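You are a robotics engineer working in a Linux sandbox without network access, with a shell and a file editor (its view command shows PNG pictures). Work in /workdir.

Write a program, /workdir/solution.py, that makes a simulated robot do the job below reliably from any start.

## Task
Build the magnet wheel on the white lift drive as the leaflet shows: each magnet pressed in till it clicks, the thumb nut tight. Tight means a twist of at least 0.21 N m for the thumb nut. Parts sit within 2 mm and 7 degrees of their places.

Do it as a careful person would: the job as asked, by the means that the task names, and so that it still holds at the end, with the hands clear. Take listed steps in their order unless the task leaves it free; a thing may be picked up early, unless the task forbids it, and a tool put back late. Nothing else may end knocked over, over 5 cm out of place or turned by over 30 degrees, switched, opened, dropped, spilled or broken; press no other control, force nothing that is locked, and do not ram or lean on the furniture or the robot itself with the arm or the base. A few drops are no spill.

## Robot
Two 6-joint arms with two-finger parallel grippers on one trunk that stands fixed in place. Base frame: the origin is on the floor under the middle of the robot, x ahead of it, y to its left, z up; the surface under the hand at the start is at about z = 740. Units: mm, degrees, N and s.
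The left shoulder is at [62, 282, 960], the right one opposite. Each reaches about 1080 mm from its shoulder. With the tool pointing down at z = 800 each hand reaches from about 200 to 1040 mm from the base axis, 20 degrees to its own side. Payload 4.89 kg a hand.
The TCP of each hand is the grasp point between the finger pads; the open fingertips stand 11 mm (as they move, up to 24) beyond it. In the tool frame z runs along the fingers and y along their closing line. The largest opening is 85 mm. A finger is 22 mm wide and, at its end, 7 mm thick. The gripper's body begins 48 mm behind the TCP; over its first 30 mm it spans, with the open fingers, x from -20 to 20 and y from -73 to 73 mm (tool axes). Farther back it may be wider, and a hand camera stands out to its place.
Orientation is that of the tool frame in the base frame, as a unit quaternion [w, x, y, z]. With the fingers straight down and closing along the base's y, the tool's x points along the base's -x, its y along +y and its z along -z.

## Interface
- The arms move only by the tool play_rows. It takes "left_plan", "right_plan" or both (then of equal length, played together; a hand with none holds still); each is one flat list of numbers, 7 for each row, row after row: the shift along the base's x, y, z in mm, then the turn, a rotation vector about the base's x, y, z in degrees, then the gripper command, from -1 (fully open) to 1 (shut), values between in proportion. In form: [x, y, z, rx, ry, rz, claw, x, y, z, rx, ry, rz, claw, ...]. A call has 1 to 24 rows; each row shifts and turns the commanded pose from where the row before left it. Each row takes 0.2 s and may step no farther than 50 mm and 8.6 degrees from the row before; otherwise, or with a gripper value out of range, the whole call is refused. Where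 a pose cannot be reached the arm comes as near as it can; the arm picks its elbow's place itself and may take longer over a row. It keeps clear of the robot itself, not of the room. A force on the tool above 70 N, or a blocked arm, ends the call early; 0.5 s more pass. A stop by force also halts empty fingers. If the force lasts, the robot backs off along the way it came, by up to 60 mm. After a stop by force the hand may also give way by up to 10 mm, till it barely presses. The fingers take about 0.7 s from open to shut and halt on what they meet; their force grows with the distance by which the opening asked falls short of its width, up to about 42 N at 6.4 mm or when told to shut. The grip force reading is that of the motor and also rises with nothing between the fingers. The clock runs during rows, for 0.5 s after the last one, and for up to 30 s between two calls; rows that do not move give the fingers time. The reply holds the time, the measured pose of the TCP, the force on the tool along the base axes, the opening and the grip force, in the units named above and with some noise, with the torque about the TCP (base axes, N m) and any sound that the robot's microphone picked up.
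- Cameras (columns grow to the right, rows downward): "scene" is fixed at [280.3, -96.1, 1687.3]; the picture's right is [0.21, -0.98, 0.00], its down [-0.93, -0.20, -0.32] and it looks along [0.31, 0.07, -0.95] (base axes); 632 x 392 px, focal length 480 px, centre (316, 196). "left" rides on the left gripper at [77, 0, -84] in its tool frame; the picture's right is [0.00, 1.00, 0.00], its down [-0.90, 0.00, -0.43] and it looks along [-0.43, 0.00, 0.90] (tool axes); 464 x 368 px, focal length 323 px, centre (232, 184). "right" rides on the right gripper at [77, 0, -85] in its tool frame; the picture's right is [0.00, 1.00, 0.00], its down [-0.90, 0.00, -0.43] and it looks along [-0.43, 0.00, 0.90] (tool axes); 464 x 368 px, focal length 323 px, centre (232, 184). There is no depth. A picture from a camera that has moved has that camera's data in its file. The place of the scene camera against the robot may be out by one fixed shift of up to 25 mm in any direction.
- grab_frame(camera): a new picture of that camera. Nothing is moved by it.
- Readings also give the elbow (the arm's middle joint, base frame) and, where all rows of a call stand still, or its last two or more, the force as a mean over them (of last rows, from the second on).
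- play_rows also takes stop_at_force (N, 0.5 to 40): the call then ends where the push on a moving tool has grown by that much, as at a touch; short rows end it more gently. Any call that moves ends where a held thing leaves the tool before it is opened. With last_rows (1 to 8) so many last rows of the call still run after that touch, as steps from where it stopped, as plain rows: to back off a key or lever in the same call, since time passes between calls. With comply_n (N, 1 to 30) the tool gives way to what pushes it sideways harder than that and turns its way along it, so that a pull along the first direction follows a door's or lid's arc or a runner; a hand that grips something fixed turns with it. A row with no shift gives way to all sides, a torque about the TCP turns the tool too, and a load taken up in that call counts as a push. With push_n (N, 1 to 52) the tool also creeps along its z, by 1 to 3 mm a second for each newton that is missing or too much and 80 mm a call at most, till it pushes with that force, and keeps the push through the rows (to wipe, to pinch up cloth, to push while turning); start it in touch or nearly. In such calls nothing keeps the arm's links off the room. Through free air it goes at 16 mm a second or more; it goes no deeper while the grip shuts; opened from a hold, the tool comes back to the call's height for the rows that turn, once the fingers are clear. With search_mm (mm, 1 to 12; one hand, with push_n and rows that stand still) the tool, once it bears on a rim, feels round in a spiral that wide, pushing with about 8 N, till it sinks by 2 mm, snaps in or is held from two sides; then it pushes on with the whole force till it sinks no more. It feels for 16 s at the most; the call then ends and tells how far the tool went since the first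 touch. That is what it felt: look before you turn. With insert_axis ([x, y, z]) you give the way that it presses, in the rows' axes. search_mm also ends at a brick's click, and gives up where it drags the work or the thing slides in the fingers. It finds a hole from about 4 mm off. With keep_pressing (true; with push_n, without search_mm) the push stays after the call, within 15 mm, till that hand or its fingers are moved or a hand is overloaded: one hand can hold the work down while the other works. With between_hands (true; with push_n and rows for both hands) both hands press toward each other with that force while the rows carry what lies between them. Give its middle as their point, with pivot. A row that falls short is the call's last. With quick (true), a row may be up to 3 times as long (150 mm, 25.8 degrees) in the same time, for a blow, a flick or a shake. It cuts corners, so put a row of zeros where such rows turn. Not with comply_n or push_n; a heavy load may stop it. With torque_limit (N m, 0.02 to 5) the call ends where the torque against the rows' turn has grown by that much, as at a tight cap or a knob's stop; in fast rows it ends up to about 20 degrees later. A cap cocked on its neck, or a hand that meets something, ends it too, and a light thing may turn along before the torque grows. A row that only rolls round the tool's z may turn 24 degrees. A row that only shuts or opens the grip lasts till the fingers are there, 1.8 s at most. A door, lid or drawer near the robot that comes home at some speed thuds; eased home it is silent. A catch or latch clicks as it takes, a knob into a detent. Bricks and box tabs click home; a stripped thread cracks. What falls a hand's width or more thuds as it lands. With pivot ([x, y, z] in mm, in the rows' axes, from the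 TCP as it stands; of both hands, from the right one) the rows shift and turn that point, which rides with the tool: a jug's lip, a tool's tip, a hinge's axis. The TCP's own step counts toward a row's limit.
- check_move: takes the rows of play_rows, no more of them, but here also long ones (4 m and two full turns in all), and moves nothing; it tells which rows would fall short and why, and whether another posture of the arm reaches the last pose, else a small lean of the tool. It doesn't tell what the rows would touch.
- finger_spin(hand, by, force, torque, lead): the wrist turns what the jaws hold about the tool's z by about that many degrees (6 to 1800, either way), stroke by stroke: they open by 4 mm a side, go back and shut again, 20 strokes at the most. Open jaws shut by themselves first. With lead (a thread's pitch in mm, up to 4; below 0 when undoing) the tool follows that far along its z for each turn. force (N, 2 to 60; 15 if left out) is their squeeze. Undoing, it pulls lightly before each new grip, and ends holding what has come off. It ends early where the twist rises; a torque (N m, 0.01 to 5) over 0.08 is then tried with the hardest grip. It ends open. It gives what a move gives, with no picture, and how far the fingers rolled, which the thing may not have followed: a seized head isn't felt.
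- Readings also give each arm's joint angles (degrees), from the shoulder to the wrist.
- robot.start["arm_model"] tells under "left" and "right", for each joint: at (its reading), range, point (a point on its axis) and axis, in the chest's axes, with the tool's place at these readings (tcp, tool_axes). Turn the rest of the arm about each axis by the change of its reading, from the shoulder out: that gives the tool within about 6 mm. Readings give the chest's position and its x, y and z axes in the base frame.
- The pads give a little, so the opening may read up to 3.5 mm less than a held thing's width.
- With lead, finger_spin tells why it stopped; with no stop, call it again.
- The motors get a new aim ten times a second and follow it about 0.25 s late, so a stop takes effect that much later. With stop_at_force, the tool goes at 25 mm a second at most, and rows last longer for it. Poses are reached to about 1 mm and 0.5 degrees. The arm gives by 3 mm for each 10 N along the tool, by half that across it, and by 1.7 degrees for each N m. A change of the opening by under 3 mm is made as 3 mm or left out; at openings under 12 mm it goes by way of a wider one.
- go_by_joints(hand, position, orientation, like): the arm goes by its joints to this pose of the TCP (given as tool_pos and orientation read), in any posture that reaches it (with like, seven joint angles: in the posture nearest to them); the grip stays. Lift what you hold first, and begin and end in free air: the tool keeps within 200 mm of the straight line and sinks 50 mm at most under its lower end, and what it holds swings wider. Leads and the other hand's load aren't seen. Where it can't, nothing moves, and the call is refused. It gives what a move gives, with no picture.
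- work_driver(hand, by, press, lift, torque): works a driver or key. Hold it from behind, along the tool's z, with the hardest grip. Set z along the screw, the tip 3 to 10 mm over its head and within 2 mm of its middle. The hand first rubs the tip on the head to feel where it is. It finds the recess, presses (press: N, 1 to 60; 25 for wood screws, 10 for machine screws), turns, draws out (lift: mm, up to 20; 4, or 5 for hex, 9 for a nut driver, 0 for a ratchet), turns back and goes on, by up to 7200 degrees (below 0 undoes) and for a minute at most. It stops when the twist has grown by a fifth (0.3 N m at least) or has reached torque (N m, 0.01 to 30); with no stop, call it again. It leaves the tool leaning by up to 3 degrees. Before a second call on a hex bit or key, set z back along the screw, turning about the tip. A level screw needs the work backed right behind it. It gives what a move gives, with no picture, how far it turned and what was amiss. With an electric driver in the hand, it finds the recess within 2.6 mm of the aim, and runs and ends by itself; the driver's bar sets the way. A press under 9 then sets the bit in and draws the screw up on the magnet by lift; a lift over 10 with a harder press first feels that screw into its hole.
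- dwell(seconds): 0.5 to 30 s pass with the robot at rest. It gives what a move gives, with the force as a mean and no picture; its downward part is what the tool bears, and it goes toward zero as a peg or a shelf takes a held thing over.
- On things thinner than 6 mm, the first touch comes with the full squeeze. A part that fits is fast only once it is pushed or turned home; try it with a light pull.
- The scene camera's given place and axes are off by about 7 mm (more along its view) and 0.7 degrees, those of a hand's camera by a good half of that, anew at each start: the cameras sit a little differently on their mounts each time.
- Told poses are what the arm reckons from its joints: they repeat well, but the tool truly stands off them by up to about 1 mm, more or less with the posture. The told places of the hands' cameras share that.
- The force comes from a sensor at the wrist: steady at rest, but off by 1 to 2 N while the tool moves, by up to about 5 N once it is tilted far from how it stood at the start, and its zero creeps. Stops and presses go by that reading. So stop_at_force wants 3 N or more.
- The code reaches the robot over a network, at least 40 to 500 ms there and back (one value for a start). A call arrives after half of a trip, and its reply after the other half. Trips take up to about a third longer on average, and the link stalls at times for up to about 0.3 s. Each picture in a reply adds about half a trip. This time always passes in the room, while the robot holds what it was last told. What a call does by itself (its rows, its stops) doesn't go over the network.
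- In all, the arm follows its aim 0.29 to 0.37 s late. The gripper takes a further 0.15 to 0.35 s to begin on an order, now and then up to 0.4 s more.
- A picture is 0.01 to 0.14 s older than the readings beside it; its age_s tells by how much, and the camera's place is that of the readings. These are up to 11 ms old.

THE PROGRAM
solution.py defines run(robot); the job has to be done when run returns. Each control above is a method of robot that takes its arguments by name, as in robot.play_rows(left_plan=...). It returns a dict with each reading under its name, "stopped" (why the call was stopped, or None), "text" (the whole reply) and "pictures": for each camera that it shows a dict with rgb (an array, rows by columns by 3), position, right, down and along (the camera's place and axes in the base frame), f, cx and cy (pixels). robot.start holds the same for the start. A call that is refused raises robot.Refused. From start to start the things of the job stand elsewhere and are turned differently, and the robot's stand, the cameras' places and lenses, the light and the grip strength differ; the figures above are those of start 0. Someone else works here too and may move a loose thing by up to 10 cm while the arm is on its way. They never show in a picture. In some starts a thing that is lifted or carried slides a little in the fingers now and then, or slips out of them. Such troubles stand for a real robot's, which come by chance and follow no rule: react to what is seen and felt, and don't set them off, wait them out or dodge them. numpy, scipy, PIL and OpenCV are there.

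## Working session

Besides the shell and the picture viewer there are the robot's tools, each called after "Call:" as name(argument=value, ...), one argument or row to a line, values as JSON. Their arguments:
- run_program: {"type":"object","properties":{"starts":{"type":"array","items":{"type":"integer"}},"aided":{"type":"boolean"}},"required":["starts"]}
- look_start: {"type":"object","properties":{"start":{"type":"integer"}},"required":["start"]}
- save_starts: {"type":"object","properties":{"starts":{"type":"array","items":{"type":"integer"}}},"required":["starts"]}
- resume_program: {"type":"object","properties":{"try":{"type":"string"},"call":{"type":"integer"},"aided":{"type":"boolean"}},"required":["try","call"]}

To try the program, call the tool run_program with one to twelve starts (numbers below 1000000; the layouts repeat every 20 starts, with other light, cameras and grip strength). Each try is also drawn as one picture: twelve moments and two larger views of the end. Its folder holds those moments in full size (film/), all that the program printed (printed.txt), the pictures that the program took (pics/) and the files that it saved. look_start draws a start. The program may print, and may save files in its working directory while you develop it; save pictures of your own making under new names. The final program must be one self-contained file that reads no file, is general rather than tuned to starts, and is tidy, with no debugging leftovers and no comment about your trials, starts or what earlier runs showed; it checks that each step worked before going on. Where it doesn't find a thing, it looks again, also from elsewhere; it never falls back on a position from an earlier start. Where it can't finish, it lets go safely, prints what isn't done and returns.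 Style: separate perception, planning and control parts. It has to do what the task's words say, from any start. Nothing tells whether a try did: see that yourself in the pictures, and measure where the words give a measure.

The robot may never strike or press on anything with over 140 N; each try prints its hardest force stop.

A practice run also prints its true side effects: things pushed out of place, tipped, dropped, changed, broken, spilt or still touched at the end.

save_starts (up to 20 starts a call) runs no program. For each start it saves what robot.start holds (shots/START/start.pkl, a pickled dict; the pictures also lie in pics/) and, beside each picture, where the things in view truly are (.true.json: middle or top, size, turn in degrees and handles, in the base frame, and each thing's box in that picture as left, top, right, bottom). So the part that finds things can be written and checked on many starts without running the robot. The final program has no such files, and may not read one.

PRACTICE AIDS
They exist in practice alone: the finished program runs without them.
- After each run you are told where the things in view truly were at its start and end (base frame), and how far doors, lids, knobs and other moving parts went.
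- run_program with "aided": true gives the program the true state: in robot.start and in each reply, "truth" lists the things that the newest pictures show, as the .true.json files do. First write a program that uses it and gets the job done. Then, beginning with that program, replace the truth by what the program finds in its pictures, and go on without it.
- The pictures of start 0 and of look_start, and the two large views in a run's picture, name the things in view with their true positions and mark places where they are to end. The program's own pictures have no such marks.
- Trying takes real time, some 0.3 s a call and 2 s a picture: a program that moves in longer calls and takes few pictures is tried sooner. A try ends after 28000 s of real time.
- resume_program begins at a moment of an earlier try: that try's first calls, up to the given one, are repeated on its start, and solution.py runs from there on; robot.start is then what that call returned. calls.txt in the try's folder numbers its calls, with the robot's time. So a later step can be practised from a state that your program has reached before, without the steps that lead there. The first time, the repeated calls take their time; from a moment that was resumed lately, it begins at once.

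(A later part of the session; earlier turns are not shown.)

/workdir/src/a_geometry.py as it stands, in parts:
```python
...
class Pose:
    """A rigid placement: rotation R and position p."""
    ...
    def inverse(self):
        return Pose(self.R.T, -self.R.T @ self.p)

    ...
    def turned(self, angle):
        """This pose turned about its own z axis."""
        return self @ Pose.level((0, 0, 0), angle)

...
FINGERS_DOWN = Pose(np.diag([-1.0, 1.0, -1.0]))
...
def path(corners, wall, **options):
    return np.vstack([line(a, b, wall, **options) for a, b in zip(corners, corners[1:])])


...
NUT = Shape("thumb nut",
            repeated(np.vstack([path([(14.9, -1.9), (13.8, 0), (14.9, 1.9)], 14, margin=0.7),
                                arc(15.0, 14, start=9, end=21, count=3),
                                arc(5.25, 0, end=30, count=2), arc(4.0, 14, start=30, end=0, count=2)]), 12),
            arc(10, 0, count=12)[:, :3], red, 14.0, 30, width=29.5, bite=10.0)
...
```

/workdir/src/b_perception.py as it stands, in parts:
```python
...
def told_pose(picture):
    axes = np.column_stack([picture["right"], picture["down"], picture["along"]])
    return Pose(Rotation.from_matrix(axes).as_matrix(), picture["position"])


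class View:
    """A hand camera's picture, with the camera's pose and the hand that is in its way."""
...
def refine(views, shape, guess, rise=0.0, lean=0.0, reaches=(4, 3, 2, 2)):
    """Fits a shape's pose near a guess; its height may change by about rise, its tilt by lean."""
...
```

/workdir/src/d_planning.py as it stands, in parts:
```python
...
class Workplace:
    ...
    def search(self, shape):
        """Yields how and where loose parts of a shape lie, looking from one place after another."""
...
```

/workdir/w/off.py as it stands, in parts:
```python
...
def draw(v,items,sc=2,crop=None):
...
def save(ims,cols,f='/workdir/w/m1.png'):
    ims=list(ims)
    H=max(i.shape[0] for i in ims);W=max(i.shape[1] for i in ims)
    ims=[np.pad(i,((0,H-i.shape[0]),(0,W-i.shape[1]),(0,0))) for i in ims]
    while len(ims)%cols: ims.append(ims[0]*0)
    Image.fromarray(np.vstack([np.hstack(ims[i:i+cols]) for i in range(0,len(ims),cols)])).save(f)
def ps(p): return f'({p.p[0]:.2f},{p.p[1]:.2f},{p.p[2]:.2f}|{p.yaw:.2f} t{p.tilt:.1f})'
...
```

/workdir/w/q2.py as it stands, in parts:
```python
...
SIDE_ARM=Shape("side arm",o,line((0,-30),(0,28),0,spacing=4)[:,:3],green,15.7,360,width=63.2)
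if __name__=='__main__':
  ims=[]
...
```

```bash
cd /workdir; ls runs/029_start375/pics | grep -v json | tail -50 | tr '\n' ' '; echo; awk '$1>=235 && $1<=331' runs/029_start375/calls.txt | grep grab | tr '\n' ';'; echo; cat w/off.py | head -60; ls w
```

```text
207_right.png 214_right.png 223_right.png 229_right.png 245_right.png 250_right.png 260_right.png 265_right.png 274_right.png 279_right.png 286_right.png 289_right.png 294_right.png 296_right.png 303_right.png 305_right.png 307_right.png 309_right.png 311_right.png 313_right.png 315_right.png 317_right.png 319_right.png 322_right.png 324_right.png 326_right.png 328_right.png 330_right.png 332_right.png 336_right.png 338_right.png 340_right.png 342_right.png 344_right.png 346_right.png 348_right.png 351_right.png 355_left.png 357_left.png 359_left.png 361_left.png 363_left.png 365_left.png 367_left.png 370_left.png 376_left.png 381_left.png 384_left.png 386_left.png 389_left.png 
238 490.0 s grab_frame;244 501.1 s grab_frame;247 506.1 s grab_frame;252 514.4 s grab_frame;254 516.8 s grab_frame;260 527.9 s grab_frame;262 531.5 s grab_frame;264 534.6 s grab_frame;266 537.2 s grab_frame;268 539.2 s grab_frame;270 542.0 s grab_frame;272 544.0 s grab_frame;274 551.6 s grab_frame;276 553.6 s grab_frame;278 560.0 s grab_frame;280 561.9 s grab_frame;282 573.0 s grab_frame;284 574.9 s grab_frame;286 585.0 s grab_frame;288 587.0 s grab_frame;291 594.8 s grab_frame;293 596.8 s grab_frame;295 600.5 s grab_frame;297 602.6 s grab_frame;299 611.8 s grab_frame;301 614.8 s grab_frame;303 619.0 s grab_frame;306 623.7 s grab_frame;309 628.6 s grab_frame;311 630.6 s grab_frame;313 637.0 s grab_frame;315 639.0 s grab_frame;317 646.6 s grab_frame;319 649.6 s grab_frame;321 653.7 s grab_frame;324 658.5 s grab_frame;329 667.0 s grab_frame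;
import sys,pickle,glob,time,json
exec(open('/workdir/src/a_geometry.py').read()+open('/workdir/src/b_perception.py').read())
from PIL import Image
np.set_printoptions(precision=2,suppress=True,linewidth=200)
def toolpose(l,h):
    q=l[h+'_orientation']; return Pose(Rotation.from_quat([*q[1:],q[0]]).as_matrix(),l[h+'_tool_pos'])
def oldview(f,h,mount=Pose()):
    p,l,_=pickle.load(open(f,'rb')); return View(p,toolpose(l,h),l[h+'_gripper_width'],mount)
def draw(v,items,sc=2,crop=None):
    im=cv2.resize(v.rgb,None,fx=sc,fy=sc,interpolation=cv2.INTER_CUBIC)
    for o,pose in items:
        o=placed(o,pose); e,n,due,found=find_edges(v,v.camera,o,2); uv=v.project(o[:,:3])
        good=found&(np.linalg.norm(e-uv,axis=1)<.75)
        for u,d,g in zip((uv+.5)*sc-.5,due,good):
            cv2.circle(im,(int(u[0]*16),int(u[1]*16)),12,(255,0,255) if g else (255,255,0) if d else (0,200,255),-1,cv2.LINE_AA,4)
    if crop: im=im[crop[1]*sc:crop[3]*sc,crop[0]*sc:crop[2]*sc]
    return im
def save(ims,cols,f='/workdir/w/m1.png'):
    ims=list(ims)
    H=max(i.shape[0] for i in ims);W=max(i.shape[1] for i in ims)
    ims=[np.pad(i,((0,H-i.shape[0]),(0,W-i.shape[1]),(0,0))) for i in ims]
    while len(ims)%cols: ims.append(ims[0]*0)
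    Image.fromarray(np.vstack([np.hstack(ims[i:i+cols]) for i in range(0,len(ims),cols)])).save(f)
def ps(p): return f'({p.p[0]:.2f},{p.p[1]:.2f},{p.p[2]:.2f}|{p.yaw:.2f} t{p.tilt:.1f})'
def view(run,n,st='*'):
    d=glob.glob(f'/workdir/runs/{run:03d}_start{st}')[0]
    p,R,t,o,mR,mp,truth,gains=(*pickle.load(open(f'{d}/v{n:04d}.pkl','rb')),np.ones(3))[:8]; v=View(p,Pose(R,t),o,Pose(mR,mp) if run>12 else Pose(R,t).inverse()@told_pose(p)@Pose(mR,mp),gains); v.rgb=np.ascontiguousarray(v.rgb.astype(np.uint8)); v.truth=truth; v.n=n; return v
def nums(run,st='*'): return sorted(int(f[-8:-4]) for f in glob.glob(f'/workdir/runs/{run:03d}_start{st}/v*.pkl'))
def lab(v,im=None):
    im=(v.rgb if im is None else im).copy(); cv2.putText(im,str(v.n),(3,16),0,0.55,(255,0,255),2); return im

def note(*a): pass
def logl(run,st): return open(f'/workdir/runs/{run:03d}_start{st}/log.txt').read().split('\n')
def grabs(L): return [int(l.split()[0][1:]) for l in L if ' grab ' in l]
b.sh
e1.py
e2.py
e3.py
e4.py
ed.py
final.sh
g1.py
g2.py
g3.py
geo.py
leaf0.png
leafa0.png
leafa1.png
leafa2.png
leafb0.png
leafb1.png
leafb2.png
lib0.py
m1.png
m2.png
m3.png
mont.py
mr.npy
off.py
p1.py
p10.py
p2.py
p3.py
p4.py
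p5.py
p6.py
p7.py
p8.py
p9.py
pk.py
q1.py
q10.py
q2.py
q3.py
q4.py
q5.py
q6.py
q7.py
q8.py
q9.py
r1.py
r2.py
r3.py
r4.py
r5.py
r6.py
r7.py
r8.py
r9.py
sheet.py
sheet0.png
sheet12.png
sheet18.png
sheet6.png
sm.sh
sm2.sh
st.py
t1.py
t2.py
t3.py
t4.py
t5.py
t6.py
t7.py
t8.py
t9.py
x_drive.npy
```

```bash
cd /workdir; cat > w/mm.py <<'E'
import sys,glob,cv2,numpy as np
d=sys.argv[1]; lo,hi=int(sys.argv[2]),int(sys.argv[3]); cols=int(sys.argv[4]) if len(sys.argv)>4 else 4
sc=float(sys.argv[5]) if len(sys.argv)>5 else 1
fs=[f for f in sorted(glob.glob(f'/workdir/runs/{d}/pics/*.png')) if lo<=int(f.split('/')[-1].split('_')[0])<=hi and 'scene' not in f]
ims=[]
for f in fs:
    im=cv2.resize(cv2.imread(f),None,fx=sc,fy=sc,interpolation=cv2.INTER_AREA); cv2.putText(im,f.split('/')[-1][:-4],(3,16),0,.5,(255,0,255),2); ims.append(im)
while len(ims)%cols: ims.append(ims[0]*0)
cv2.imwrite(sys.argv[6] if len(sys.argv)>6 else '/workdir/w/m1.png',np.vstack([np.hstack(ims[i:i+cols]) for i in range(0,len(ims),cols)]))
E
python w/mm.py 029_start375 286 305 3 1 w/m1.png; python w/mm.py 029_start375 340 389 5 0.7 w/m2.png
```

```text
(no output)
```

View /workdir/w/m1.png

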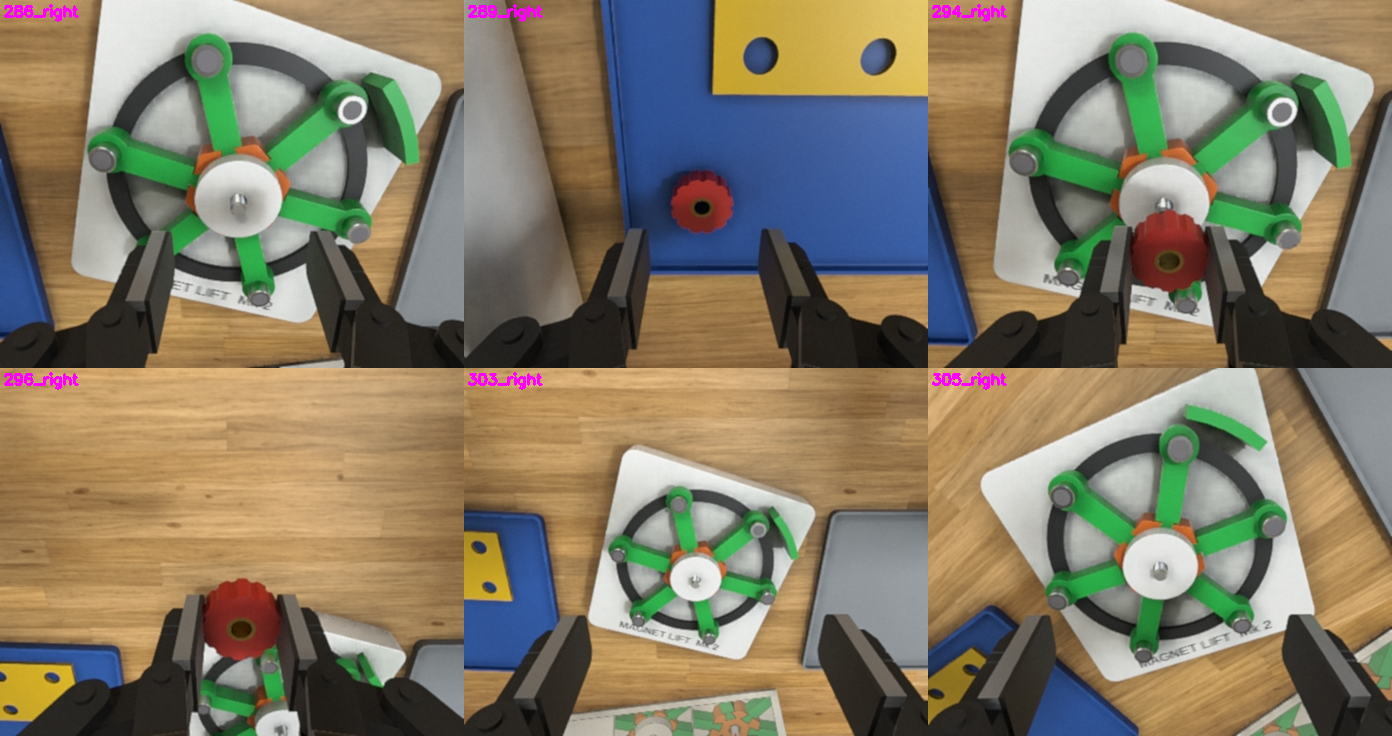

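View /workdir/w/m2.png

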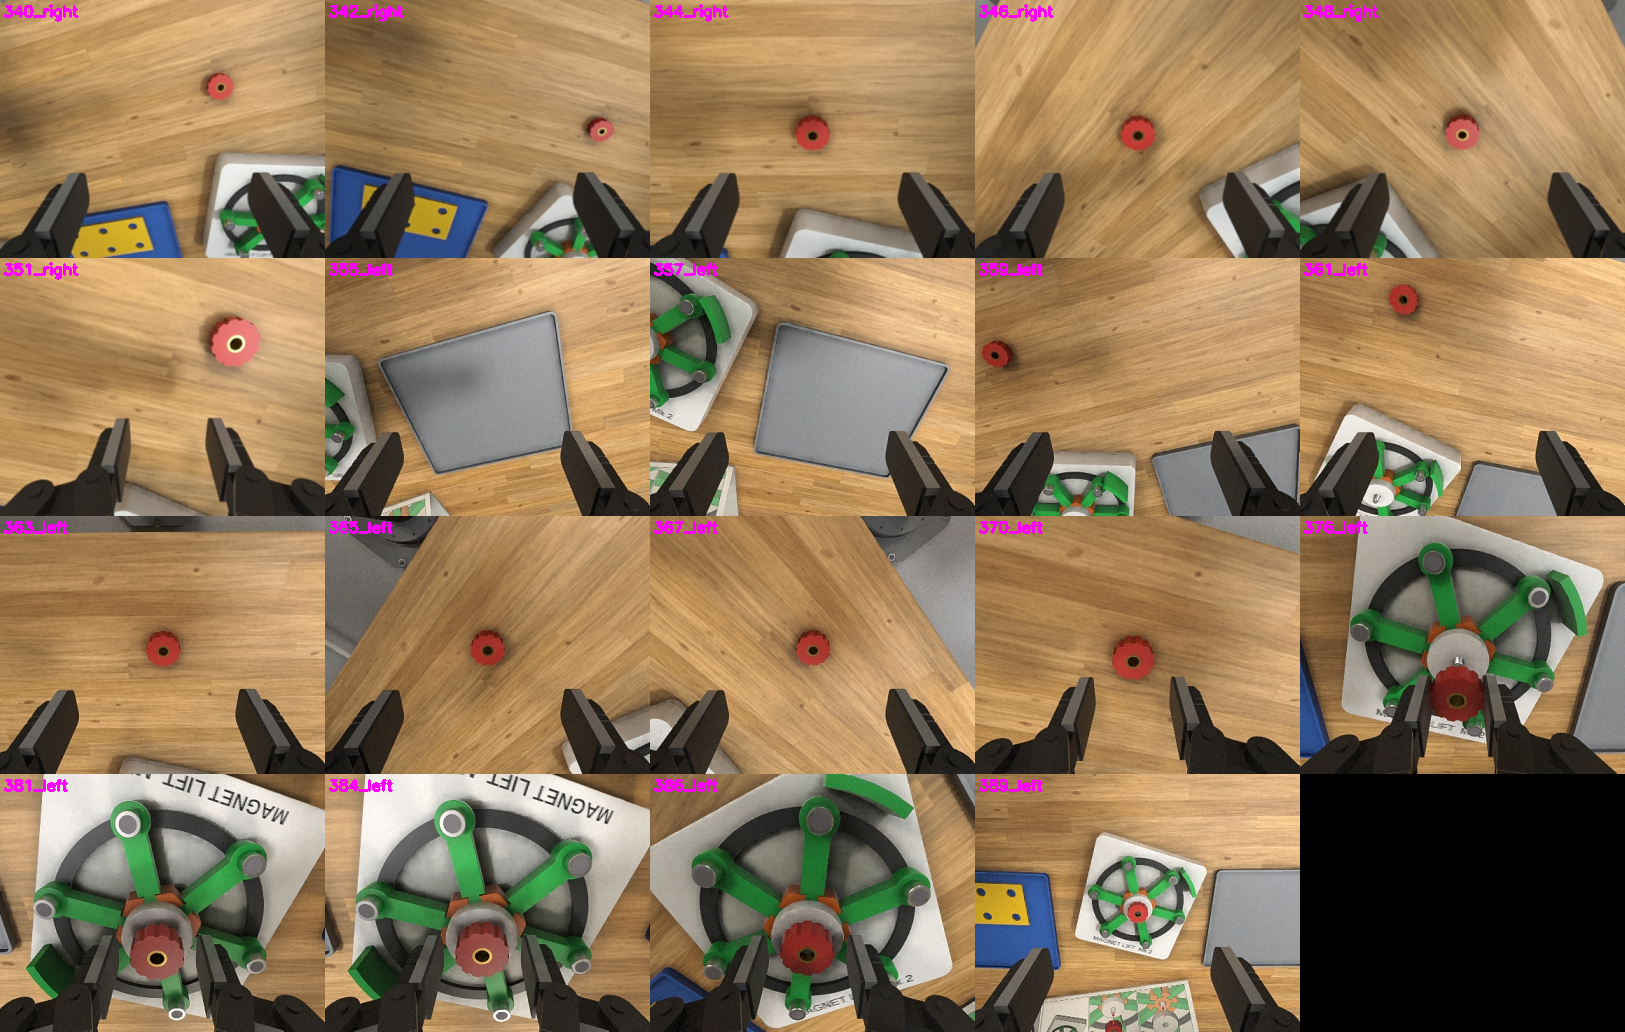

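```bash
cd /workdir; cat runs/029_start375/pics/294_right.json; echo; cat > w/u1.py <<'E'
exec(open('/workdir/w/off.py').read())
import os
def pic(f):
    j=json.load(open(f[:-4]+'.json')); return j
def cview(f,opening,gains=np.ones(3)):
    j=json.load(open(f[:-4]+'.json')); return j
for d in sorted(glob.glob('/workdir/runs/02[89]_*')):
    L=[l.split() for l in open(d+'/calls.txt')]
    k=[i for i,l in enumerate(L) if l[-1]=='finger_spin'][0]
    n=sum(l[-1]=='grab_frame' for l in L[:k])
    fs=[f for f in sorted(glob.glob(d+'/pics/*.png')) if not os.path.basename(f).startswith('000')]
    print(d[-12:],len(fs),sum(l[-1]=='grab_frame' for l in L),os.path.basename(fs[-5]))
E
python w/u1.py; ls runs/027_start3 | head; cat start0/pics/000_right.json
```

```text
{"position": [525.5, 22.2, 934.4], "right": [0.0019, 1.0, 0.0013], "down": [0.9028, -0.0023, 0.43], "along": [0.43, 0.0003, -0.9028], "f": 323.2, "cx": 232.0, "cy": 184.0, "age_s": 0.026}
028_start104 69 69 312_right.png
028_start111 62 62 282_right.png
028_start125 83 83 349_right.png
028_start137 60 60 289_right.png
028_start149 60 60 288_right.png
028_start152 79 79 329_right.png
028_start166 60 60 281_right.png
028_start173 74 74 321_right.png
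029_start200 61 61 297_right.png
029_start221 74 74 315_right.png
029_start242 65 65 312_right.png
029_start263 89 89 377_right.png
029_start287 60 60 287_right.png
029_start308 60 60 284_right.png
029_start330 74 74 316_right.png
029_start354 68 68 296_right.png
029_start375 93 93 376_left.png
029_start396 60 60 288_right.png
029_start418 60 60 290_right.png
029_start439 65 65 309_right.png
calls.txt
film
film.png
log.txt
pics
printed.txt
solution.py
v0002.pkl
v0008.pkl
v0010.pkl
{"position": [567.6, -312.3, 1084.1], "right": [0.0018, 1.0, -0.0027], "down": [0.9032, -0.0005, 0.4292], "along": [0.4292, -0.0031, -0.9032], "f": 323.2, "cx": 232.0, "cy": 184.0, "age_s": 0.027}
```

```bash
cd /workdir; cat > w/u2.py <<'E'
exec(open('/workdir/w/off.py').read())
import os
NOM=Pose(Rotation.from_matrix(np.column_stack([[0,1,0],[-0.9028,0,-0.43],[-0.43,0,0.9028]])).as_matrix(),(77,0,-85))
def cview(f,opening):
    j=json.load(open(f[:-4]+'.json')); j['rgb']=np.array(Image.open(f).convert('RGB'))
    v=View(j,told_pose(j)@NOM.inverse(),opening,NOM,np.ones(3)); v.rgb=np.ascontiguousarray(v.rgb.astype(np.uint8)); v.n=os.path.basename(f); return v
def pics(d): return [f for f in sorted(glob.glob(d+'/pics/*.png')) if not os.path.basename(f).startswith('000')]
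def heldfit(v):
    best=None
    for turn in (0,10,20):
      for dx in (-3,0,3):
        for dy in (-3,0,3):
            g=v.tool@Pose(p=(dx,dy,13))@FINGERS_DOWN.turned(turn)
            f=refine([v],NUT,g,rise=3)
            if best is None or f.support>best.support: best=f
    return best
if __name__=='__main__':
  ims=[]
  for f in [pics(d)[-5] for d in sorted(glob.glob('/workdir/runs/02[89]_*'))]+['/workdir/runs/029_start375/pics/294_right.png']:
    v=cview(f,29); b=heldfit(v); g=v.tool.inverse()@b.pose
    print(f[14:],round(b.support,2),ps(g))
    im=draw(v,[(NUT.outline,b.pose)],2,(180,190,300,310)); cv2.putText(im,f.split('/')[3][9:]+' %.2f'%b.support,(3,16),0,.55,(255,0,255),2); ims.append(im)
  save(ims,7)
E
python w/u2.py
```

```text
028_start104/pics/312_right.png 0.91 (0.07,2.02,10.27|0.01 t0.0)
028_start111/pics/282_right.png 0.31 (-4.51,0.81,15.31|-0.06 t0.0)
028_start125/pics/349_right.png 0.86 (-0.98,0.96,17.51|-0.41 t0.0)
028_start137/pics/289_right.png 0.61 (-0.03,3.87,16.32|-16.09 t0.0)
028_start149/pics/288_right.png 0.69 (-3.37,1.96,16.63|-28.52 t0.0)
028_start152/pics/329_right.png 0.43 (3.66,-3.23,12.07|-7.33 t0.0)
028_start166/pics/281_right.png 0.72 (-2.43,3.06,14.32|1.15 t0.0)
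028_start173/pics/321_right.png 0.42 (6.51,0.56,9.87|-0.78 t0.0)
029_start200/pics/297_right.png 0.79 (0.30,1.97,6.93|0.23 t0.0)
029_start221/pics/315_right.png 0.4 (2.78,2.92,14.87|-1.58 t0.0)
029_start242/pics/312_right.png 0.89 (0.16,4.35,11.54|-0.27 t0.0)
029_start263/pics/377_right.png 0.76 (0.63,-0.38,10.22|0.05 t0.0)
029_start287/pics/287_right.png 0.89 (0.94,3.87,11.44|0.51 t0.0)
029_start308/pics/284_right.png 0.84 (-0.17,1.12,12.33|-0.04 t0.0)
029_start330/pics/316_right.png 0.86 (1.32,-0.99,8.73|-0.35 t0.0)
029_start354/pics/296_right.png 0.89 (3.67,3.48,12.07|0.29 t0.0)
029_start375/pics/376_left.png 0.92 (-3.32,-2.92,12.74|-1.05 t0.0)
029_start396/pics/288_right.png 0.83 (1.91,0.23,13.64|-29.66 t0.0)
029_start418/pics/290_right.png 0.83 (0.58,2.57,10.04|0.15 t0.0)
029_start439/pics/309_right.png 0.87 (-2.33,-0.46,14.62|-1.52 t0.0)
029_start375/pics/294_right.png 0.68 (-1.82,3.46,12.49|-12.12 t0.0)
```

View /workdir/w/m1.png

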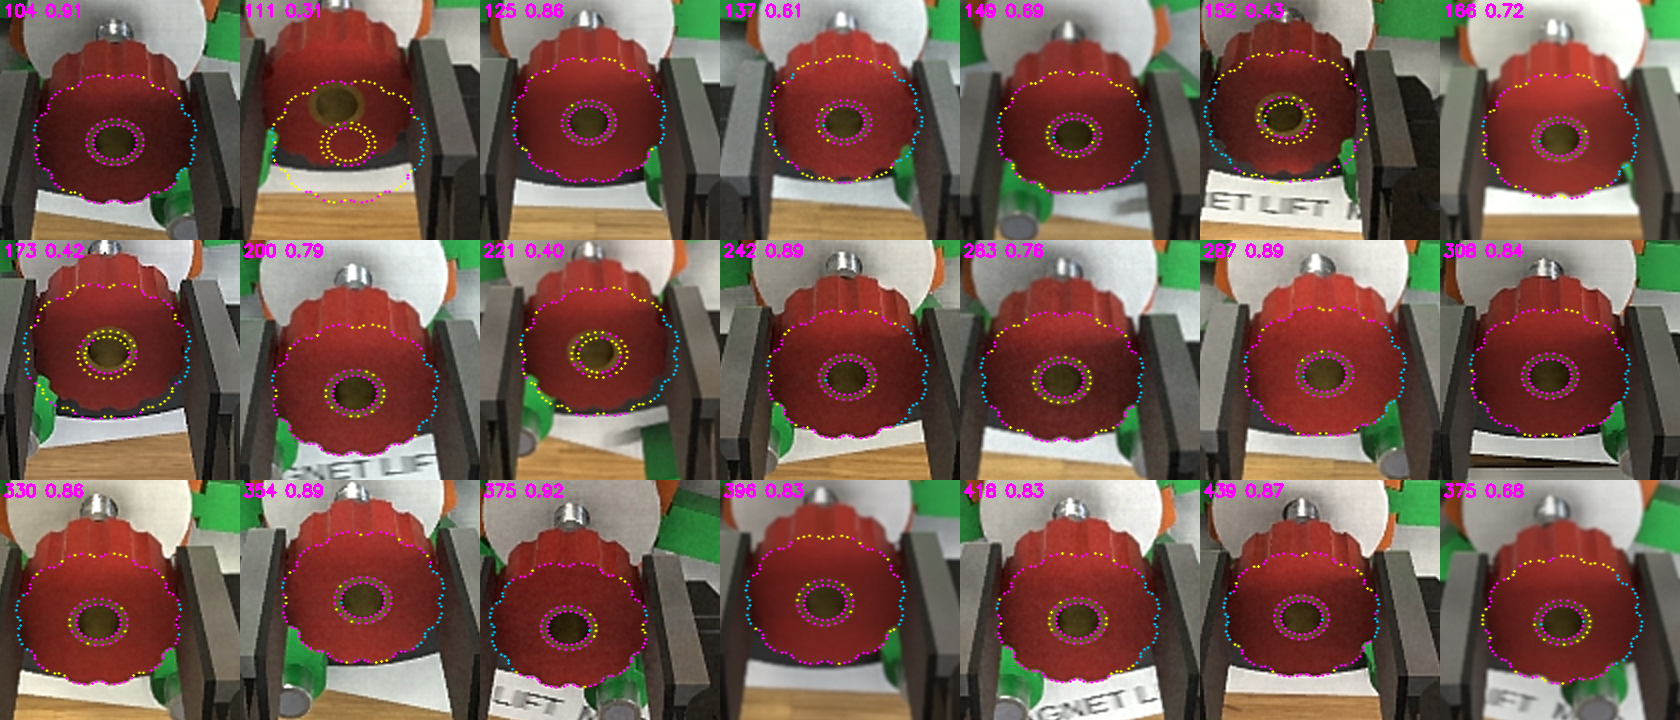

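```bash
cd /workdir; grep -n '#DEV' src/[abcd]_*.py | cut -c1-220; cat w/b.sh w/final.sh; cat w/ed.py; ls src; sed -n 1,80p src/dev.py
```

```text
src/b_perception.py:257:    note('  mark', shape.name, round(support, 2)) #DEV
src/b_perception.py:266:    note('  ID', [(lie is shape, ps(f.pose), round(f.support, 2)) for lie, f in fits]) #DEV
src/d_planning.py:136:                note('CAL', hand.side, len(views), mount.p - hand.told_mount.p, rotation_vector(hand.told_mount.R.T @ mount.R), fit.support, ps(fit.pose), drive_heading(views, fit.pose).support) #DE
src/d_planning.py:151:            note('DRIVE MOVED', ps(self.drive)) #DEV
src/d_planning.py:156:        note('  ring', ps(self.drive.inverse() @ fit.pose), round(fit.support, 2)) #DEV
src/d_planning.py:165:        note('  hub', ps(self.drive.inverse() @ fit.pose), round(fit.support, 2)) #DEV
src/d_planning.py:195:                    note('  survey', lie.name, lie is shape, ps(fit.pose), round(fit.support, 2)) #DEV
src/d_planning.py:281:        note('  found', shape.name, [(ps(f.pose), round(f.support, 2)) for f in fits], 'for', ps(part)) #DEV
src/d_planning.py:324:                note('SETBACK no room', ps(part)) #DEV
src/d_planning.py:327:                note('SETBACK', moved) #DEV
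src/d_planning.py:340:        note('  held', ps(self.grip.inverse() @ fit.pose), round(fit.support, 2)) #DEV
src/d_planning.py:368:        e = seat.inverse() @ self.part #DEV
src/d_planning.py:370:        note('  PECK', self.shape.name, offset, ps(e), '->', ps(seat.inverse() @ self.part), touched, self.hand.clicked) #DEV
src/d_planning.py:397:        note('  PRESS', round(short, 2), hand.force, hand.clicked) #DEV
src/d_planning.py:435:        note('TIPPED', hand.pose.p - release.p, hand.opening) #DEV
src/d_planning.py:471:        note('  SITS', shape.name, ps(miss), round(fit.support, 2)) #DEV
src/d_planning.py:540:            note('  arm', ps(place.slot(index).inverse() @ fit.pose), round(fit.support, 2)) #DEV
src/d_planning.py:571:            note('  spin', tight, ps(seat.inverse() @ fit.pose), round(fit.support, 2)) #DEV
src/d_planning.py:586:            note('STEP', getattr(step, 'func', step).__name__, getattr(step, 'args', '')) #DEV
src/d_planning.py:593:                note('SETBACK', setback) #DEV
src/d_planning.py:626:        note('STUCK', reason) #DEV
#!/bin/bash
cd /workdir/src; cat a_geometry.py b_perception.py c_control.py "$@" > ../solution.py; python3 -m py_compile ../solution.py
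#!/bin/bash
cd /workdir/src; cat a_geometry.py b_perception.py c_control.py d_planning.py | grep -v '#DEV$' > ../solution.py
cd ..; python3 - <<'P'
import re,ast
s=open('solution.py').read()
s=re.sub(r'\n{4,}','\n\n\n',s).rstrip('\n')+'\n'
open('solution.py','w').write(s)
t=ast.parse(s)
for i,l in enumerate(s.split('\n'),1):
    if len(l)>120 or l!=l.rstrip(): print('LONG/WS',i,len(l))
names=[n.name for n in ast.walk(t) if isinstance(n,(ast.FunctionDef,ast.ClassDef))]+[n.id for n in ast.walk(t) if isinstance(n,ast.Name) and isinstance(n.ctx,ast.Store)]+[a.asname or a.name for n in ast.walk(t) if isinstance(n,(ast.Import,ast.ImportFrom)) for a in n.names]+[n.attr for n in ast.walk(t) if isinstance(n,ast.Attribute) and isinstance(n.ctx,ast.Store)]
print('unused:',sorted({n for n in names if len(re.findall(r'\b'+n+r'\b',s))<2}))
print(len(s.split('\n')),'lines', 'note(' in s.replace('take_note(',''))
P
def sub(f, a, b):
    f='/workdir/src/'+f
    s=open(f).read(); assert s.count(a)==1,(f,a,s.count(a)); open(f,'w').write(s.replace(a,b))
def between(f, a, z, b):
    f='/workdir/src/'+f
    s=open(f).read(); assert s.count(a)==1,(f,a,s.count(a)); i=s.index(a); j=s.index(z,i); open(f,'w').write(s[:i]+b+s[j:])
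A,B,C,D='a_geometry.py','b_perception.py','c_control.py','d_planning.py'
a_geometry.py
b_perception.py
c_control.py
d_planning.py
dev.py
old_a1.py
old_a2.py
old_b1.py
old_b2.py
old_d1.py
old_d2.py
old_d3.py
x1.py
x10.py
x2.py
x3.py
x4.py
x5.py
x6.py
x7.py
x8.py
x9.py
xa.py
xm.py


# ---------------------------------------------------------------- dev harness
import pickle as _pickle
np.set_printoptions(precision=2, suppress=True, linewidth=220)
def ps(p): return f'({p.p[0]:.2f},{p.p[1]:.2f},{p.p[2]:.2f}|{p.yaw:.2f} t{p.tilt:.1f})'
class _Spy:
    def __init__(s, robot):
        s._r = robot; s.start = robot.start; s.Refused = robot.Refused; s.n = 0; s.truth = robot.start.get('truth')
        s._log = open('log.txt', 'w')
    def __getattr__(s, name):
        f = getattr(s._r, name)
        def call(**k):
            rep = f(**k); s.n += 1
            if rep.get('truth'): s.truth = rep['truth']
            h = k.get('hand') or k.get('camera') or ('left' if 'left_plan' in k else 'right')
            s.rep = rep
            if name == 'grab_frame': print(f'#{s.n} grab {h}', file=s._log, flush=True)
            if name in ('grab_frame', 'check_move'): return rep
            o = {a: b for a, b in k.items() if not a.endswith('_plan') and a not in ('hand', 'camera')}
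            n = len(k.get(h + '_plan', ())) // 7
            w, x, y, z = rep[h + '_orientation']; R = Rotation.from_quat((x, y, z, w)).as_matrix()
            extra = [t for t in rep['text'].split('\n') if not t.startswith(('left_', 'right_', 'chest', 'time_s', 'left joints', 'right joints', 'pictures', 'truth'))]
            print(f"#{s.n} {rep['time_s']} {name[:4]} {h[0]} n{n} {o or ''} {rep[h+'_tool_pos']} y{Pose(R).yaw:.1f} t{Pose(R).tilt:.1f} F{rep[h+'_wrist_force']} M{rep[h+'_moment']} w{rep[h+'_gripper_width']} g{rep[h+'_gripper_force']} {' | '.join(extra).replace('the force on the tool changed by as much as was asked; the commanded pose now lies on the row' + chr(39) + 's line, as far along as the tool got', 'TOUCH')}", file=s._log, flush=True)
            return rep
        return call
_look = Hand.look
def _spy_look(self):
    v = _look(self)
    _pickle.dump((self.robot.rep['pictures'][self.side], v.tool.R, v.tool.p, v.opening, self.mount.R, self.mount.p, self.robot.rep.get('truth'), self.gains), open(f'v{self.robot.n:04d}.pkl', 'wb'))
    return v
Hand.look = _spy_look
_SPY = []
def note(*a):
    print(*a, file=_SPY[0]._log, flush=True)
_run = run
def run(robot):
    _SPY.append(_Spy(robot))
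    _run(_SPY[0])
```

```bash
cd /workdir; cat > w/u3.py <<'E'
import glob,re,collections,numpy as np
S=collections.defaultdict(list)
for f in sorted(glob.glob('/workdir/runs/0[12]*/log.txt')):
    run=f.split('/')[3]
    if int(run[:3])<14: continue
    step=None
    for l in open(f):
        if l.startswith('STEP'): step=l.split()[1]
        k=l.split()[0] if l.strip() else ''
        if k in('held','ring','hub','arm','SITS','spin'):
            S[k,step].append((float(l.split()[-1]),run))
        if k=='found':
            m=re.search(r"', ([\d.]+)\)",l)
            S[k,step].append((float(m.group(1)) if m else 0,run))
        if k=='CAL': S[k,None].append((float(l.split()[-4]) if re.match(r'[\d.]+$',l.split()[-4]) else -1,run))
for k,v in sorted(S.items(),key=str):
    a=np.array([x for x,_ in v]); print(k,len(a),np.percentile(a,[5,25,50]).round(2),[(x,r[:3]+'/'+r[9:]) for x,r in sorted(v)[:6]])
E
python w/u3.py
```

```text
('CAL', None) 118 [0.9  0.93 0.94] [(0.19263803680981595, '025/4'), (0.8663239074550129, '016/17'), (0.8818635607321131, '015/13'), (0.890818858560794, '018/30'), (0.8950461796809404, '018/28'), (0.8971807628524047, '018/28')]
('SITS', 'fit_arm') 258 [0.84 0.9  0.94] [(0.64, '015/8'), (0.76, '026/3'), (0.78, '023/3'), (0.79, '015/8'), (0.8, '015/13'), (0.8, '026/3')]
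('SITS', 'fit_disc') 24 [0.82 0.85 0.86] [(0.82, '018/24'), (0.82, '018/26'), (0.83, '016/18'), (0.84, '018/25'), (0.84, '018/26'), (0.84, '018/26')]
('SITS', 'fit_hub') 45 [0.91 0.93 0.96] [(0.89, '018/29'), (0.9, '018/26'), (0.91, '023/1'), (0.92, '025/2'), (0.92, '026/1'), (0.93, '015/8')]
('SITS', 'fit_magnet') 24 [0.85 0.93 0.96] [(0.44, '015/14'), (0.84, '015/8'), (0.89, '015/8'), (0.93, '015/12'), (0.93, '015/12'), (0.93, '015/12')]
('arm', 'fit_magnet') 225 [0.61 0.91 0.94] [(0.18, '023/18'), (0.21, '023/1'), (0.24, '023/1'), (0.24, '023/1'), (0.25, '023/1'), (0.25, '023/5')]
('found', 'fit_arm') 523 [0.52 0.94 0.98] [(0, '014/11'), (0, '014/4'), (0, '014/5'), (0, '014/6'), (0, '014/9'), (0, '015/13')]
('found', 'fit_disc') 31 [0.9  0.98 1.  ] [(0.84, '018/26'), (0.86, '018/26'), (0.93, '018/29'), (0.94, '018/30'), (0.95, '015/8'), (0.95, '018/26')]
('found', 'fit_hub') 54 [0.98 1.   1.  ] [(0.97, '023/2'), (0.98, '018/26'), (0.98, '024/2'), (0.98, '025/2'), (0.99, '016/17'), (0.99, '018/29')]
('found', 'fit_magnet') 443 [0.5  0.72 0.95] [(0, '023/18'), (0, '023/2'), (0, '023/2'), (0, '024/0'), (0, '024/0'), (0, '024/0')]
('found', 'fit_nut') 27 [0.83 0.95 0.98] [(0.82, '018/29'), (0.83, '016/17'), (0.84, '018/24'), (0.86, '018/30'), (0.9, '018/26'), (0.94, '016/18')]
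('found', None) 20 [0.88 0.99 1.  ] [(0, '019/7'), (0.93, '022/13'), (0.95, '020/13'), (0.98, '017/7'), (0.99, '017/7'), (0.99, '017/7')]
('held', 'fit_arm') 304 [0.74 0.81 0.88] [(0.49, '014/9'), (0.69, '018/28'), (0.71, '018/28'), (0.71, '024/3'), (0.71, '027/13'), (0.72, '023/5')]
('held', 'fit_disc') 29 [0.8  0.85 0.88] [(0.73, '018/26'), (0.78, '015/8'), (0.82, '016/22'), (0.82, '018/27'), (0.83, '014/4'), (0.85, '014/10')]
('held', 'fit_hub') 52 [0.78 0.84 0.88] [(0.76, '018/24'), (0.77, '023/5'), (0.78, '018/23'), (0.78, '018/27'), (0.78, '018/28'), (0.79, '018/26')]
('held', 'fit_magnet') 227 [0.81 0.93 0.98] [(0.45, '024/1'), (0.49, '024/1'), (0.66, '018/23'), (0.66, '018/26'), (0.7, '018/30'), (0.77, '023/5')]
('held', 'fit_nut') 27 [0.68 0.76 0.84] [(0.67, '018/30'), (0.68, '016/17'), (0.68, '018/24'), (0.68, '018/25'), (0.69, '016/18'), (0.7, '018/29')]
('hub', 'fit_arm') 345 [0.06 0.94 0.95] [(0.0, '015/12'), (0.0, '015/13'), (0.0, '015/14'), (0.0, '016/19'), (0.0, '016/20'), (0.0, '016/21')]
('hub', 'fit_hub') 7 [0.96 0.96 0.97] [(0.96, '014/11'), (0.96, '014/6'), (0.97, '014/4'), (0.97, '014/5'), (0.97, '014/9'), (0.98, '014/10')]
('hub', 'fit_magnet') 225 [0.88 0.98 1.  ] [(0.8, '014/11'), (0.82, '018/27'), (0.85, '015/8'), (0.85, '016/17'), (0.85, '018/26'), (0.86, '014/10')]
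('ring', 'fit_arm') 345 [0.7  0.79 0.86] [(0.63, '014/6'), (0.64, '014/4'), (0.64, '014/9'), (0.65, '014/5'), (0.66, '014/7'), (0.66, '016/20')]
('ring', 'fit_disc') 29 [0.7  0.72 0.75] [(0.68, '014/6'), (0.7, '014/10'), (0.7, '014/7'), (0.7, '018/29'), (0.71, '015/12'), (0.71, '016/18')]
('ring', 'fit_hub') 59 [0.96 0.99 1.  ] [(0.93, '023/2'), (0.94, '025/2'), (0.95, '024/2'), (0.96, '016/17'), (0.97, '018/29'), (0.97, '018/30')]
('ring', 'fit_magnet') 225 [0.57 0.78 0.8 ] [(0.48, '014/7'), (0.49, '014/11'), (0.51, '015/8'), (0.52, '014/10'), (0.52, '016/16'), (0.52, '018/26')]
('ring', 'fit_nut') 27 [0.73 0.74 0.76] [(0.71, '014/11'), (0.73, '014/7'), (0.73, '018/30'), (0.74, '015/13'), (0.74, '016/17'), (0.74, '016/20')]
('spin', 'fit_nut') 81 [0.7  0.87 0.91] [(0.28225806451612906, '014/9'), (0.296875, '014/6'), (0.3230769230769231, '014/10'), (0.67, '018/30'), (0.7, '018/29'), (0.78, '016/18')]
```

```bash
cd /workdir; cp solution.py w/final_v1.py; w/b.sh d_planning.py dev.py; cat w/sm.sh; cat w/sm2.sh
```

```text
#!/bin/bash
for d in /workdir/runs/$1_start*; do echo "== ${d##*start}: $(grep -E 'SETBACK|TRUTH|STUCK|STEP|left the tool|DRIVE|PRESS|TIPPED|FELL|stopped.*limit|short by' $d/log.txt | sed -E 's/^#([0-9]+).*left the tool.*/DROP#\1/; s/^#([0-9]+).*stopped.*limit.*/FORCE#\1/; s/^#([0-9]+).*short by.*/SHORT#\1/; s/^TIPPED.*/tip/' | awk '/^STEP/{s=$2 $3; next} {if(s!=l)printf "[%s] ", s; l=s; printf "%s; ", $0}' | sed 's/fit_//g; s/SETBACK the //g; s/,)/)/g')"; done
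#!/bin/bash
bash /workdir/w/sm.sh $1 | sed -E 's/(wheel arm|pot magnet) slipped out of the fingers; //g; s/FELL (wheel arm|pot magnet) [0-9]+\/[0-9]+/F/g; s/fingers find no room beside the (wheel arm|pot magnet)/NOROOM/g; s/(wheel arm|pot magnet) isn.t where it was/MOVED/g; s/\.0//g; s/TRUTH /T/g' | python3 -c "
import sys,re
for l in sys.stdin:
    out=[];last=None
    for p in l.strip().split('; '):
        if p.startswith('T['):
            if p==last: continue
            last=p
        out.append(p)
    print('; '.join(out))"
```

Call:
run_program(
  starts=[375,125,263],
  aided=true,
)

```text
start 375: the program ran to its end; ended at 763 s after 297 calls; force stops 0; side effects: none; picture: runs/030_start375/film.png
truly, at the start (base frame, mm): lift drive middle [607.0, 19.0, 772.0], turned 73.0 degrees; wheel hub middle [708.0, -176.0, 751.0], turned -79.0 degrees; wheel arm middle [593.0, 312.0, 750.0], turned -86.0 degrees; wheel arm middle [593.0, 208.0, 750.0], turned 84.0 degrees; wheel arm middle [655.0, 312.0, 750.0], turned -96.0 degrees; wheel arm middle [655.0, 208.0, 750.0], turned 95.0 degrees; wheel arm middle [717.0, 312.0, 750.0], turned -82.0 degrees; wheel arm middle [717.0, 208.0, 750.0], turned 88.0 degrees; clamp disc middle [704.0, -252.0, 749.0], turned -93.0 degrees; pot magnet middle [593.0, -191.0, 751.0], turned 87.0 degrees; pot magnet middle [591.0, -241.0, 751.0], turned 87.0 degrees; pot magnet middle [588.0, -291.0, 751.0], turned 87.0 degrees; pot magnet middle [639.0, -193.0, 751.0], turned 87.0 degrees; pot magnet middle [636.0, -243.0, 751.0], turned 87.0 degrees; pot magnet middle [634.0, -293.0, 751.0], turned 87.0 degrees; thumb nut middle [701.0, -320.0, 751.0], turned 87.0 degrees
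truly, at the end (base frame, mm): lift drive middle [547.0, 49.0, 772.0], turned 71.0 degrees; wheel hub middle [541.0, 51.0, 778.0], turned -111.0 degrees; wheel arm middle [571.0, 14.0, 780.0], turned -52.0 degrees; wheel arm middle [558.0, 95.0, 780.0], turned 69.0 degrees; wheel arm middle [588.0, 58.0, 780.0], turned 9.0 degrees; wheel arm middle [512.0, 87.0, 780.0], turned 129.0 degrees; wheel arm middle [495.0, 44.0, 780.0], turned -172.0 degrees; wheel arm middle [524.0, 7.0, 780.0], turned -112.0 degrees; clamp disc middle [541.0, 51.0, 791.0], turned -94.0 degrees; pot magnet middle [474.0, 41.0, 787.0], turned -89.0 degrees; pot magnet middle [516.0, -13.0, 787.0], turned -25.0 degrees; pot magnet middle [584.0, -3.0, 787.0], turned 36.0 degrees; pot magnet middle [499.0, 104.0, 787.0], turned -145.0 degrees; pot magnet middle [609.0, 62.0, 787.0], turned 96.0 degrees; pot magnet middle [566.0, 115.0, 787.0], turned 157.0 degrees; thumb nut middle [541.0, 51.0, 803.0], turned 63.0 degrees
Setback: the wheel hub slipped out of the fingers.
The magnet wheel is built and its nut is tight.

start 125: the program ran to its end; ended at 783 s after 254 calls; force stops 0; side effects: none; picture: runs/030_start125/film.png
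truly, at the start (base frame, mm): lift drive middle [576.0, 12.0, 772.0], turned -93.0 degrees; wheel hub middle [655.0, -155.0, 751.0], turned -76.0 degrees; wheel arm middle [549.0, 312.0, 750.0], turned -86.0 degrees; wheel arm middle [549.0, 208.0, 750.0], turned 84.0 degrees; wheel arm middle [611.0, 313.0, 750.0], turned -96.0 degrees; wheel arm middle [611.0, 208.0, 750.0], turned 95.0 degrees; wheel arm middle [673.0, 313.0, 750.0], turned -82.0 degrees; wheel arm middle [673.0, 209.0, 750.0], turned 88.0 degrees; clamp disc middle [655.0, -231.0, 749.0], turned -90.0 degrees; pot magnet middle [541.0, -175.0, 751.0], turned 90.0 degrees; pot magnet middle [541.0, -225.0, 751.0], turned 90.0 degrees; pot magnet middle [541.0, -275.0, 751.0], turned 90.0 degrees; pot magnet middle [587.0, -175.0, 751.0], turned 90.0 degrees; pot magnet middle [587.0, -225.0, 751.0], turned 90.0 degrees; pot magnet middle [587.0, -275.0, 751.0], turned 90.0 degrees; thumb nut middle [655.0, -299.0, 751.0], turned 90.0 degrees
truly, at the end (base frame, mm): lift drive middle [575.0, 12.0, 772.0], turned -93.0 degrees; wheel hub middle [581.0, 12.0, 778.0], turned -94.0 degrees; wheel arm middle [539.0, -9.0, 780.0], turned -154.0 degrees; wheel arm middle [585.0, 59.0, 780.0], turned 85.0 degrees; wheel arm middle [623.0, 32.0, 780.0], turned 25.0 degrees; wheel arm middle [578.0, -36.0, 780.0], turned -94.0 degrees; wheel arm middle [620.0, -15.0, 780.0], turned -34.0 degrees; wheel arm middle [542.0, 38.0, 780.0], turned 146.0 degrees; clamp disc middle [581.0, 12.0, 791.0], turned -91.0 degrees; pot magnet middle [524.0, 50.0, 787.0], turned -125.0 degrees; pot magnet middle [587.0, 80.0, 787.0], turned 175.0 degrees; pot magnet middle [520.0, -18.0, 787.0], turned 116.0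 degrees; pot magnet middle [577.0, -57.0, 787.0], turned -4.0 degrees; pot magnet middle [643.0, 41.0, 787.0], turned 116.0 degrees; pot magnet middle [638.0, -26.0, 787.0], turned 56.0 degrees; thumb nut middle [581.0, 12.0, 803.0], turned 66.0 degrees
The magnet wheel is built and its nut is tight.

start 263: the program ran to its end; ended at 782 s after 275 calls; force stops 0; side effects: none; picture: runs/030_start263/film.png
truly, at the start (base frame, mm): lift drive middle [631.0, 67.0, 772.0], turned -98.0 degrees; wheel hub middle [708.0, -131.0, 751.0], turned -82.0 degrees; wheel arm middle [593.0, 362.0, 750.0], turned -86.0 degrees; wheel arm middle [593.0, 258.0, 750.0], turned 84.0 degrees; wheel arm middle [655.0, 362.0, 750.0], turned -96.0 degrees; wheel arm middle [655.0, 258.0, 750.0], turned 95.0 degrees; wheel arm middle [717.0, 362.0, 750.0], turned -82.0 degrees; wheel arm middle [717.0, 258.0, 750.0], turned 88.0 degrees; clamp disc middle [700.0, -207.0, 749.0], turned -96.0 degrees; pot magnet middle [593.0, -138.0, 751.0], turned 84.0 degrees; pot magnet middle [587.0, -188.0, 751.0], turned 84.0 degrees; pot magnet middle [582.0, -238.0, 751.0], turned 84.0 degrees; pot magnet middle [638.0, -144.0, 751.0], turned 84.0 degrees; pot magnet middle [633.0, -193.0, 751.0], turned 84.0 degrees; pot magnet middle [627.0, -243.0, 751.0], turned 84.0 degrees; thumb nut middle [692.0, -274.0, 751.0], turned 84.0 degrees
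truly, at the end (base frame, mm): lift drive middle [632.0, 66.0, 772.0], turned -98.0 degrees; wheel hub middle [638.0, 65.0, 778.0], turned -99.0 degrees; wheel arm middle [674.0, 35.0, 780.0], turned -39.0 degrees; wheel arm middle [682.0, 82.0, 780.0], turned 21.0 degrees; wheel arm middle [594.0, 48.0, 780.0], turned -159.0 degrees; wheel arm middle [630.0, 19.0, 780.0], turned -99.0 degrees; wheel arm middle [602.0, 95.0, 780.0], turned 140.0 degrees; wheel arm middle [645.0, 111.0, 780.0], turned 80.0 degrees; clamp disc middle [638.0, 65.0, 791.0], turned -97.0 degrees; pot magnet middle [649.0, 132.0, 787.0], turned 164.0 degrees; pot magnet middle [574.0, 41.0, 787.0], turned 102.0 degrees; pot magnet middle [627.0, -2.0, 787.0], turned -16.0 degrees; pot magnet middle [691.0, 22.0, 787.0], turned 45.0 degrees; pot magnet middle [701.0, 90.0, 787.0], turned 105.0 degrees; pot magnet middle [585.0, 108.0, 787.0], turned -137.0 degrees; thumb nut middle [638.0, 65.0, 803.0], turned 68.0 degrees
Looking again: the wheel arm isn't where it was.
The magnet wheel is built and its nut is tight.
```

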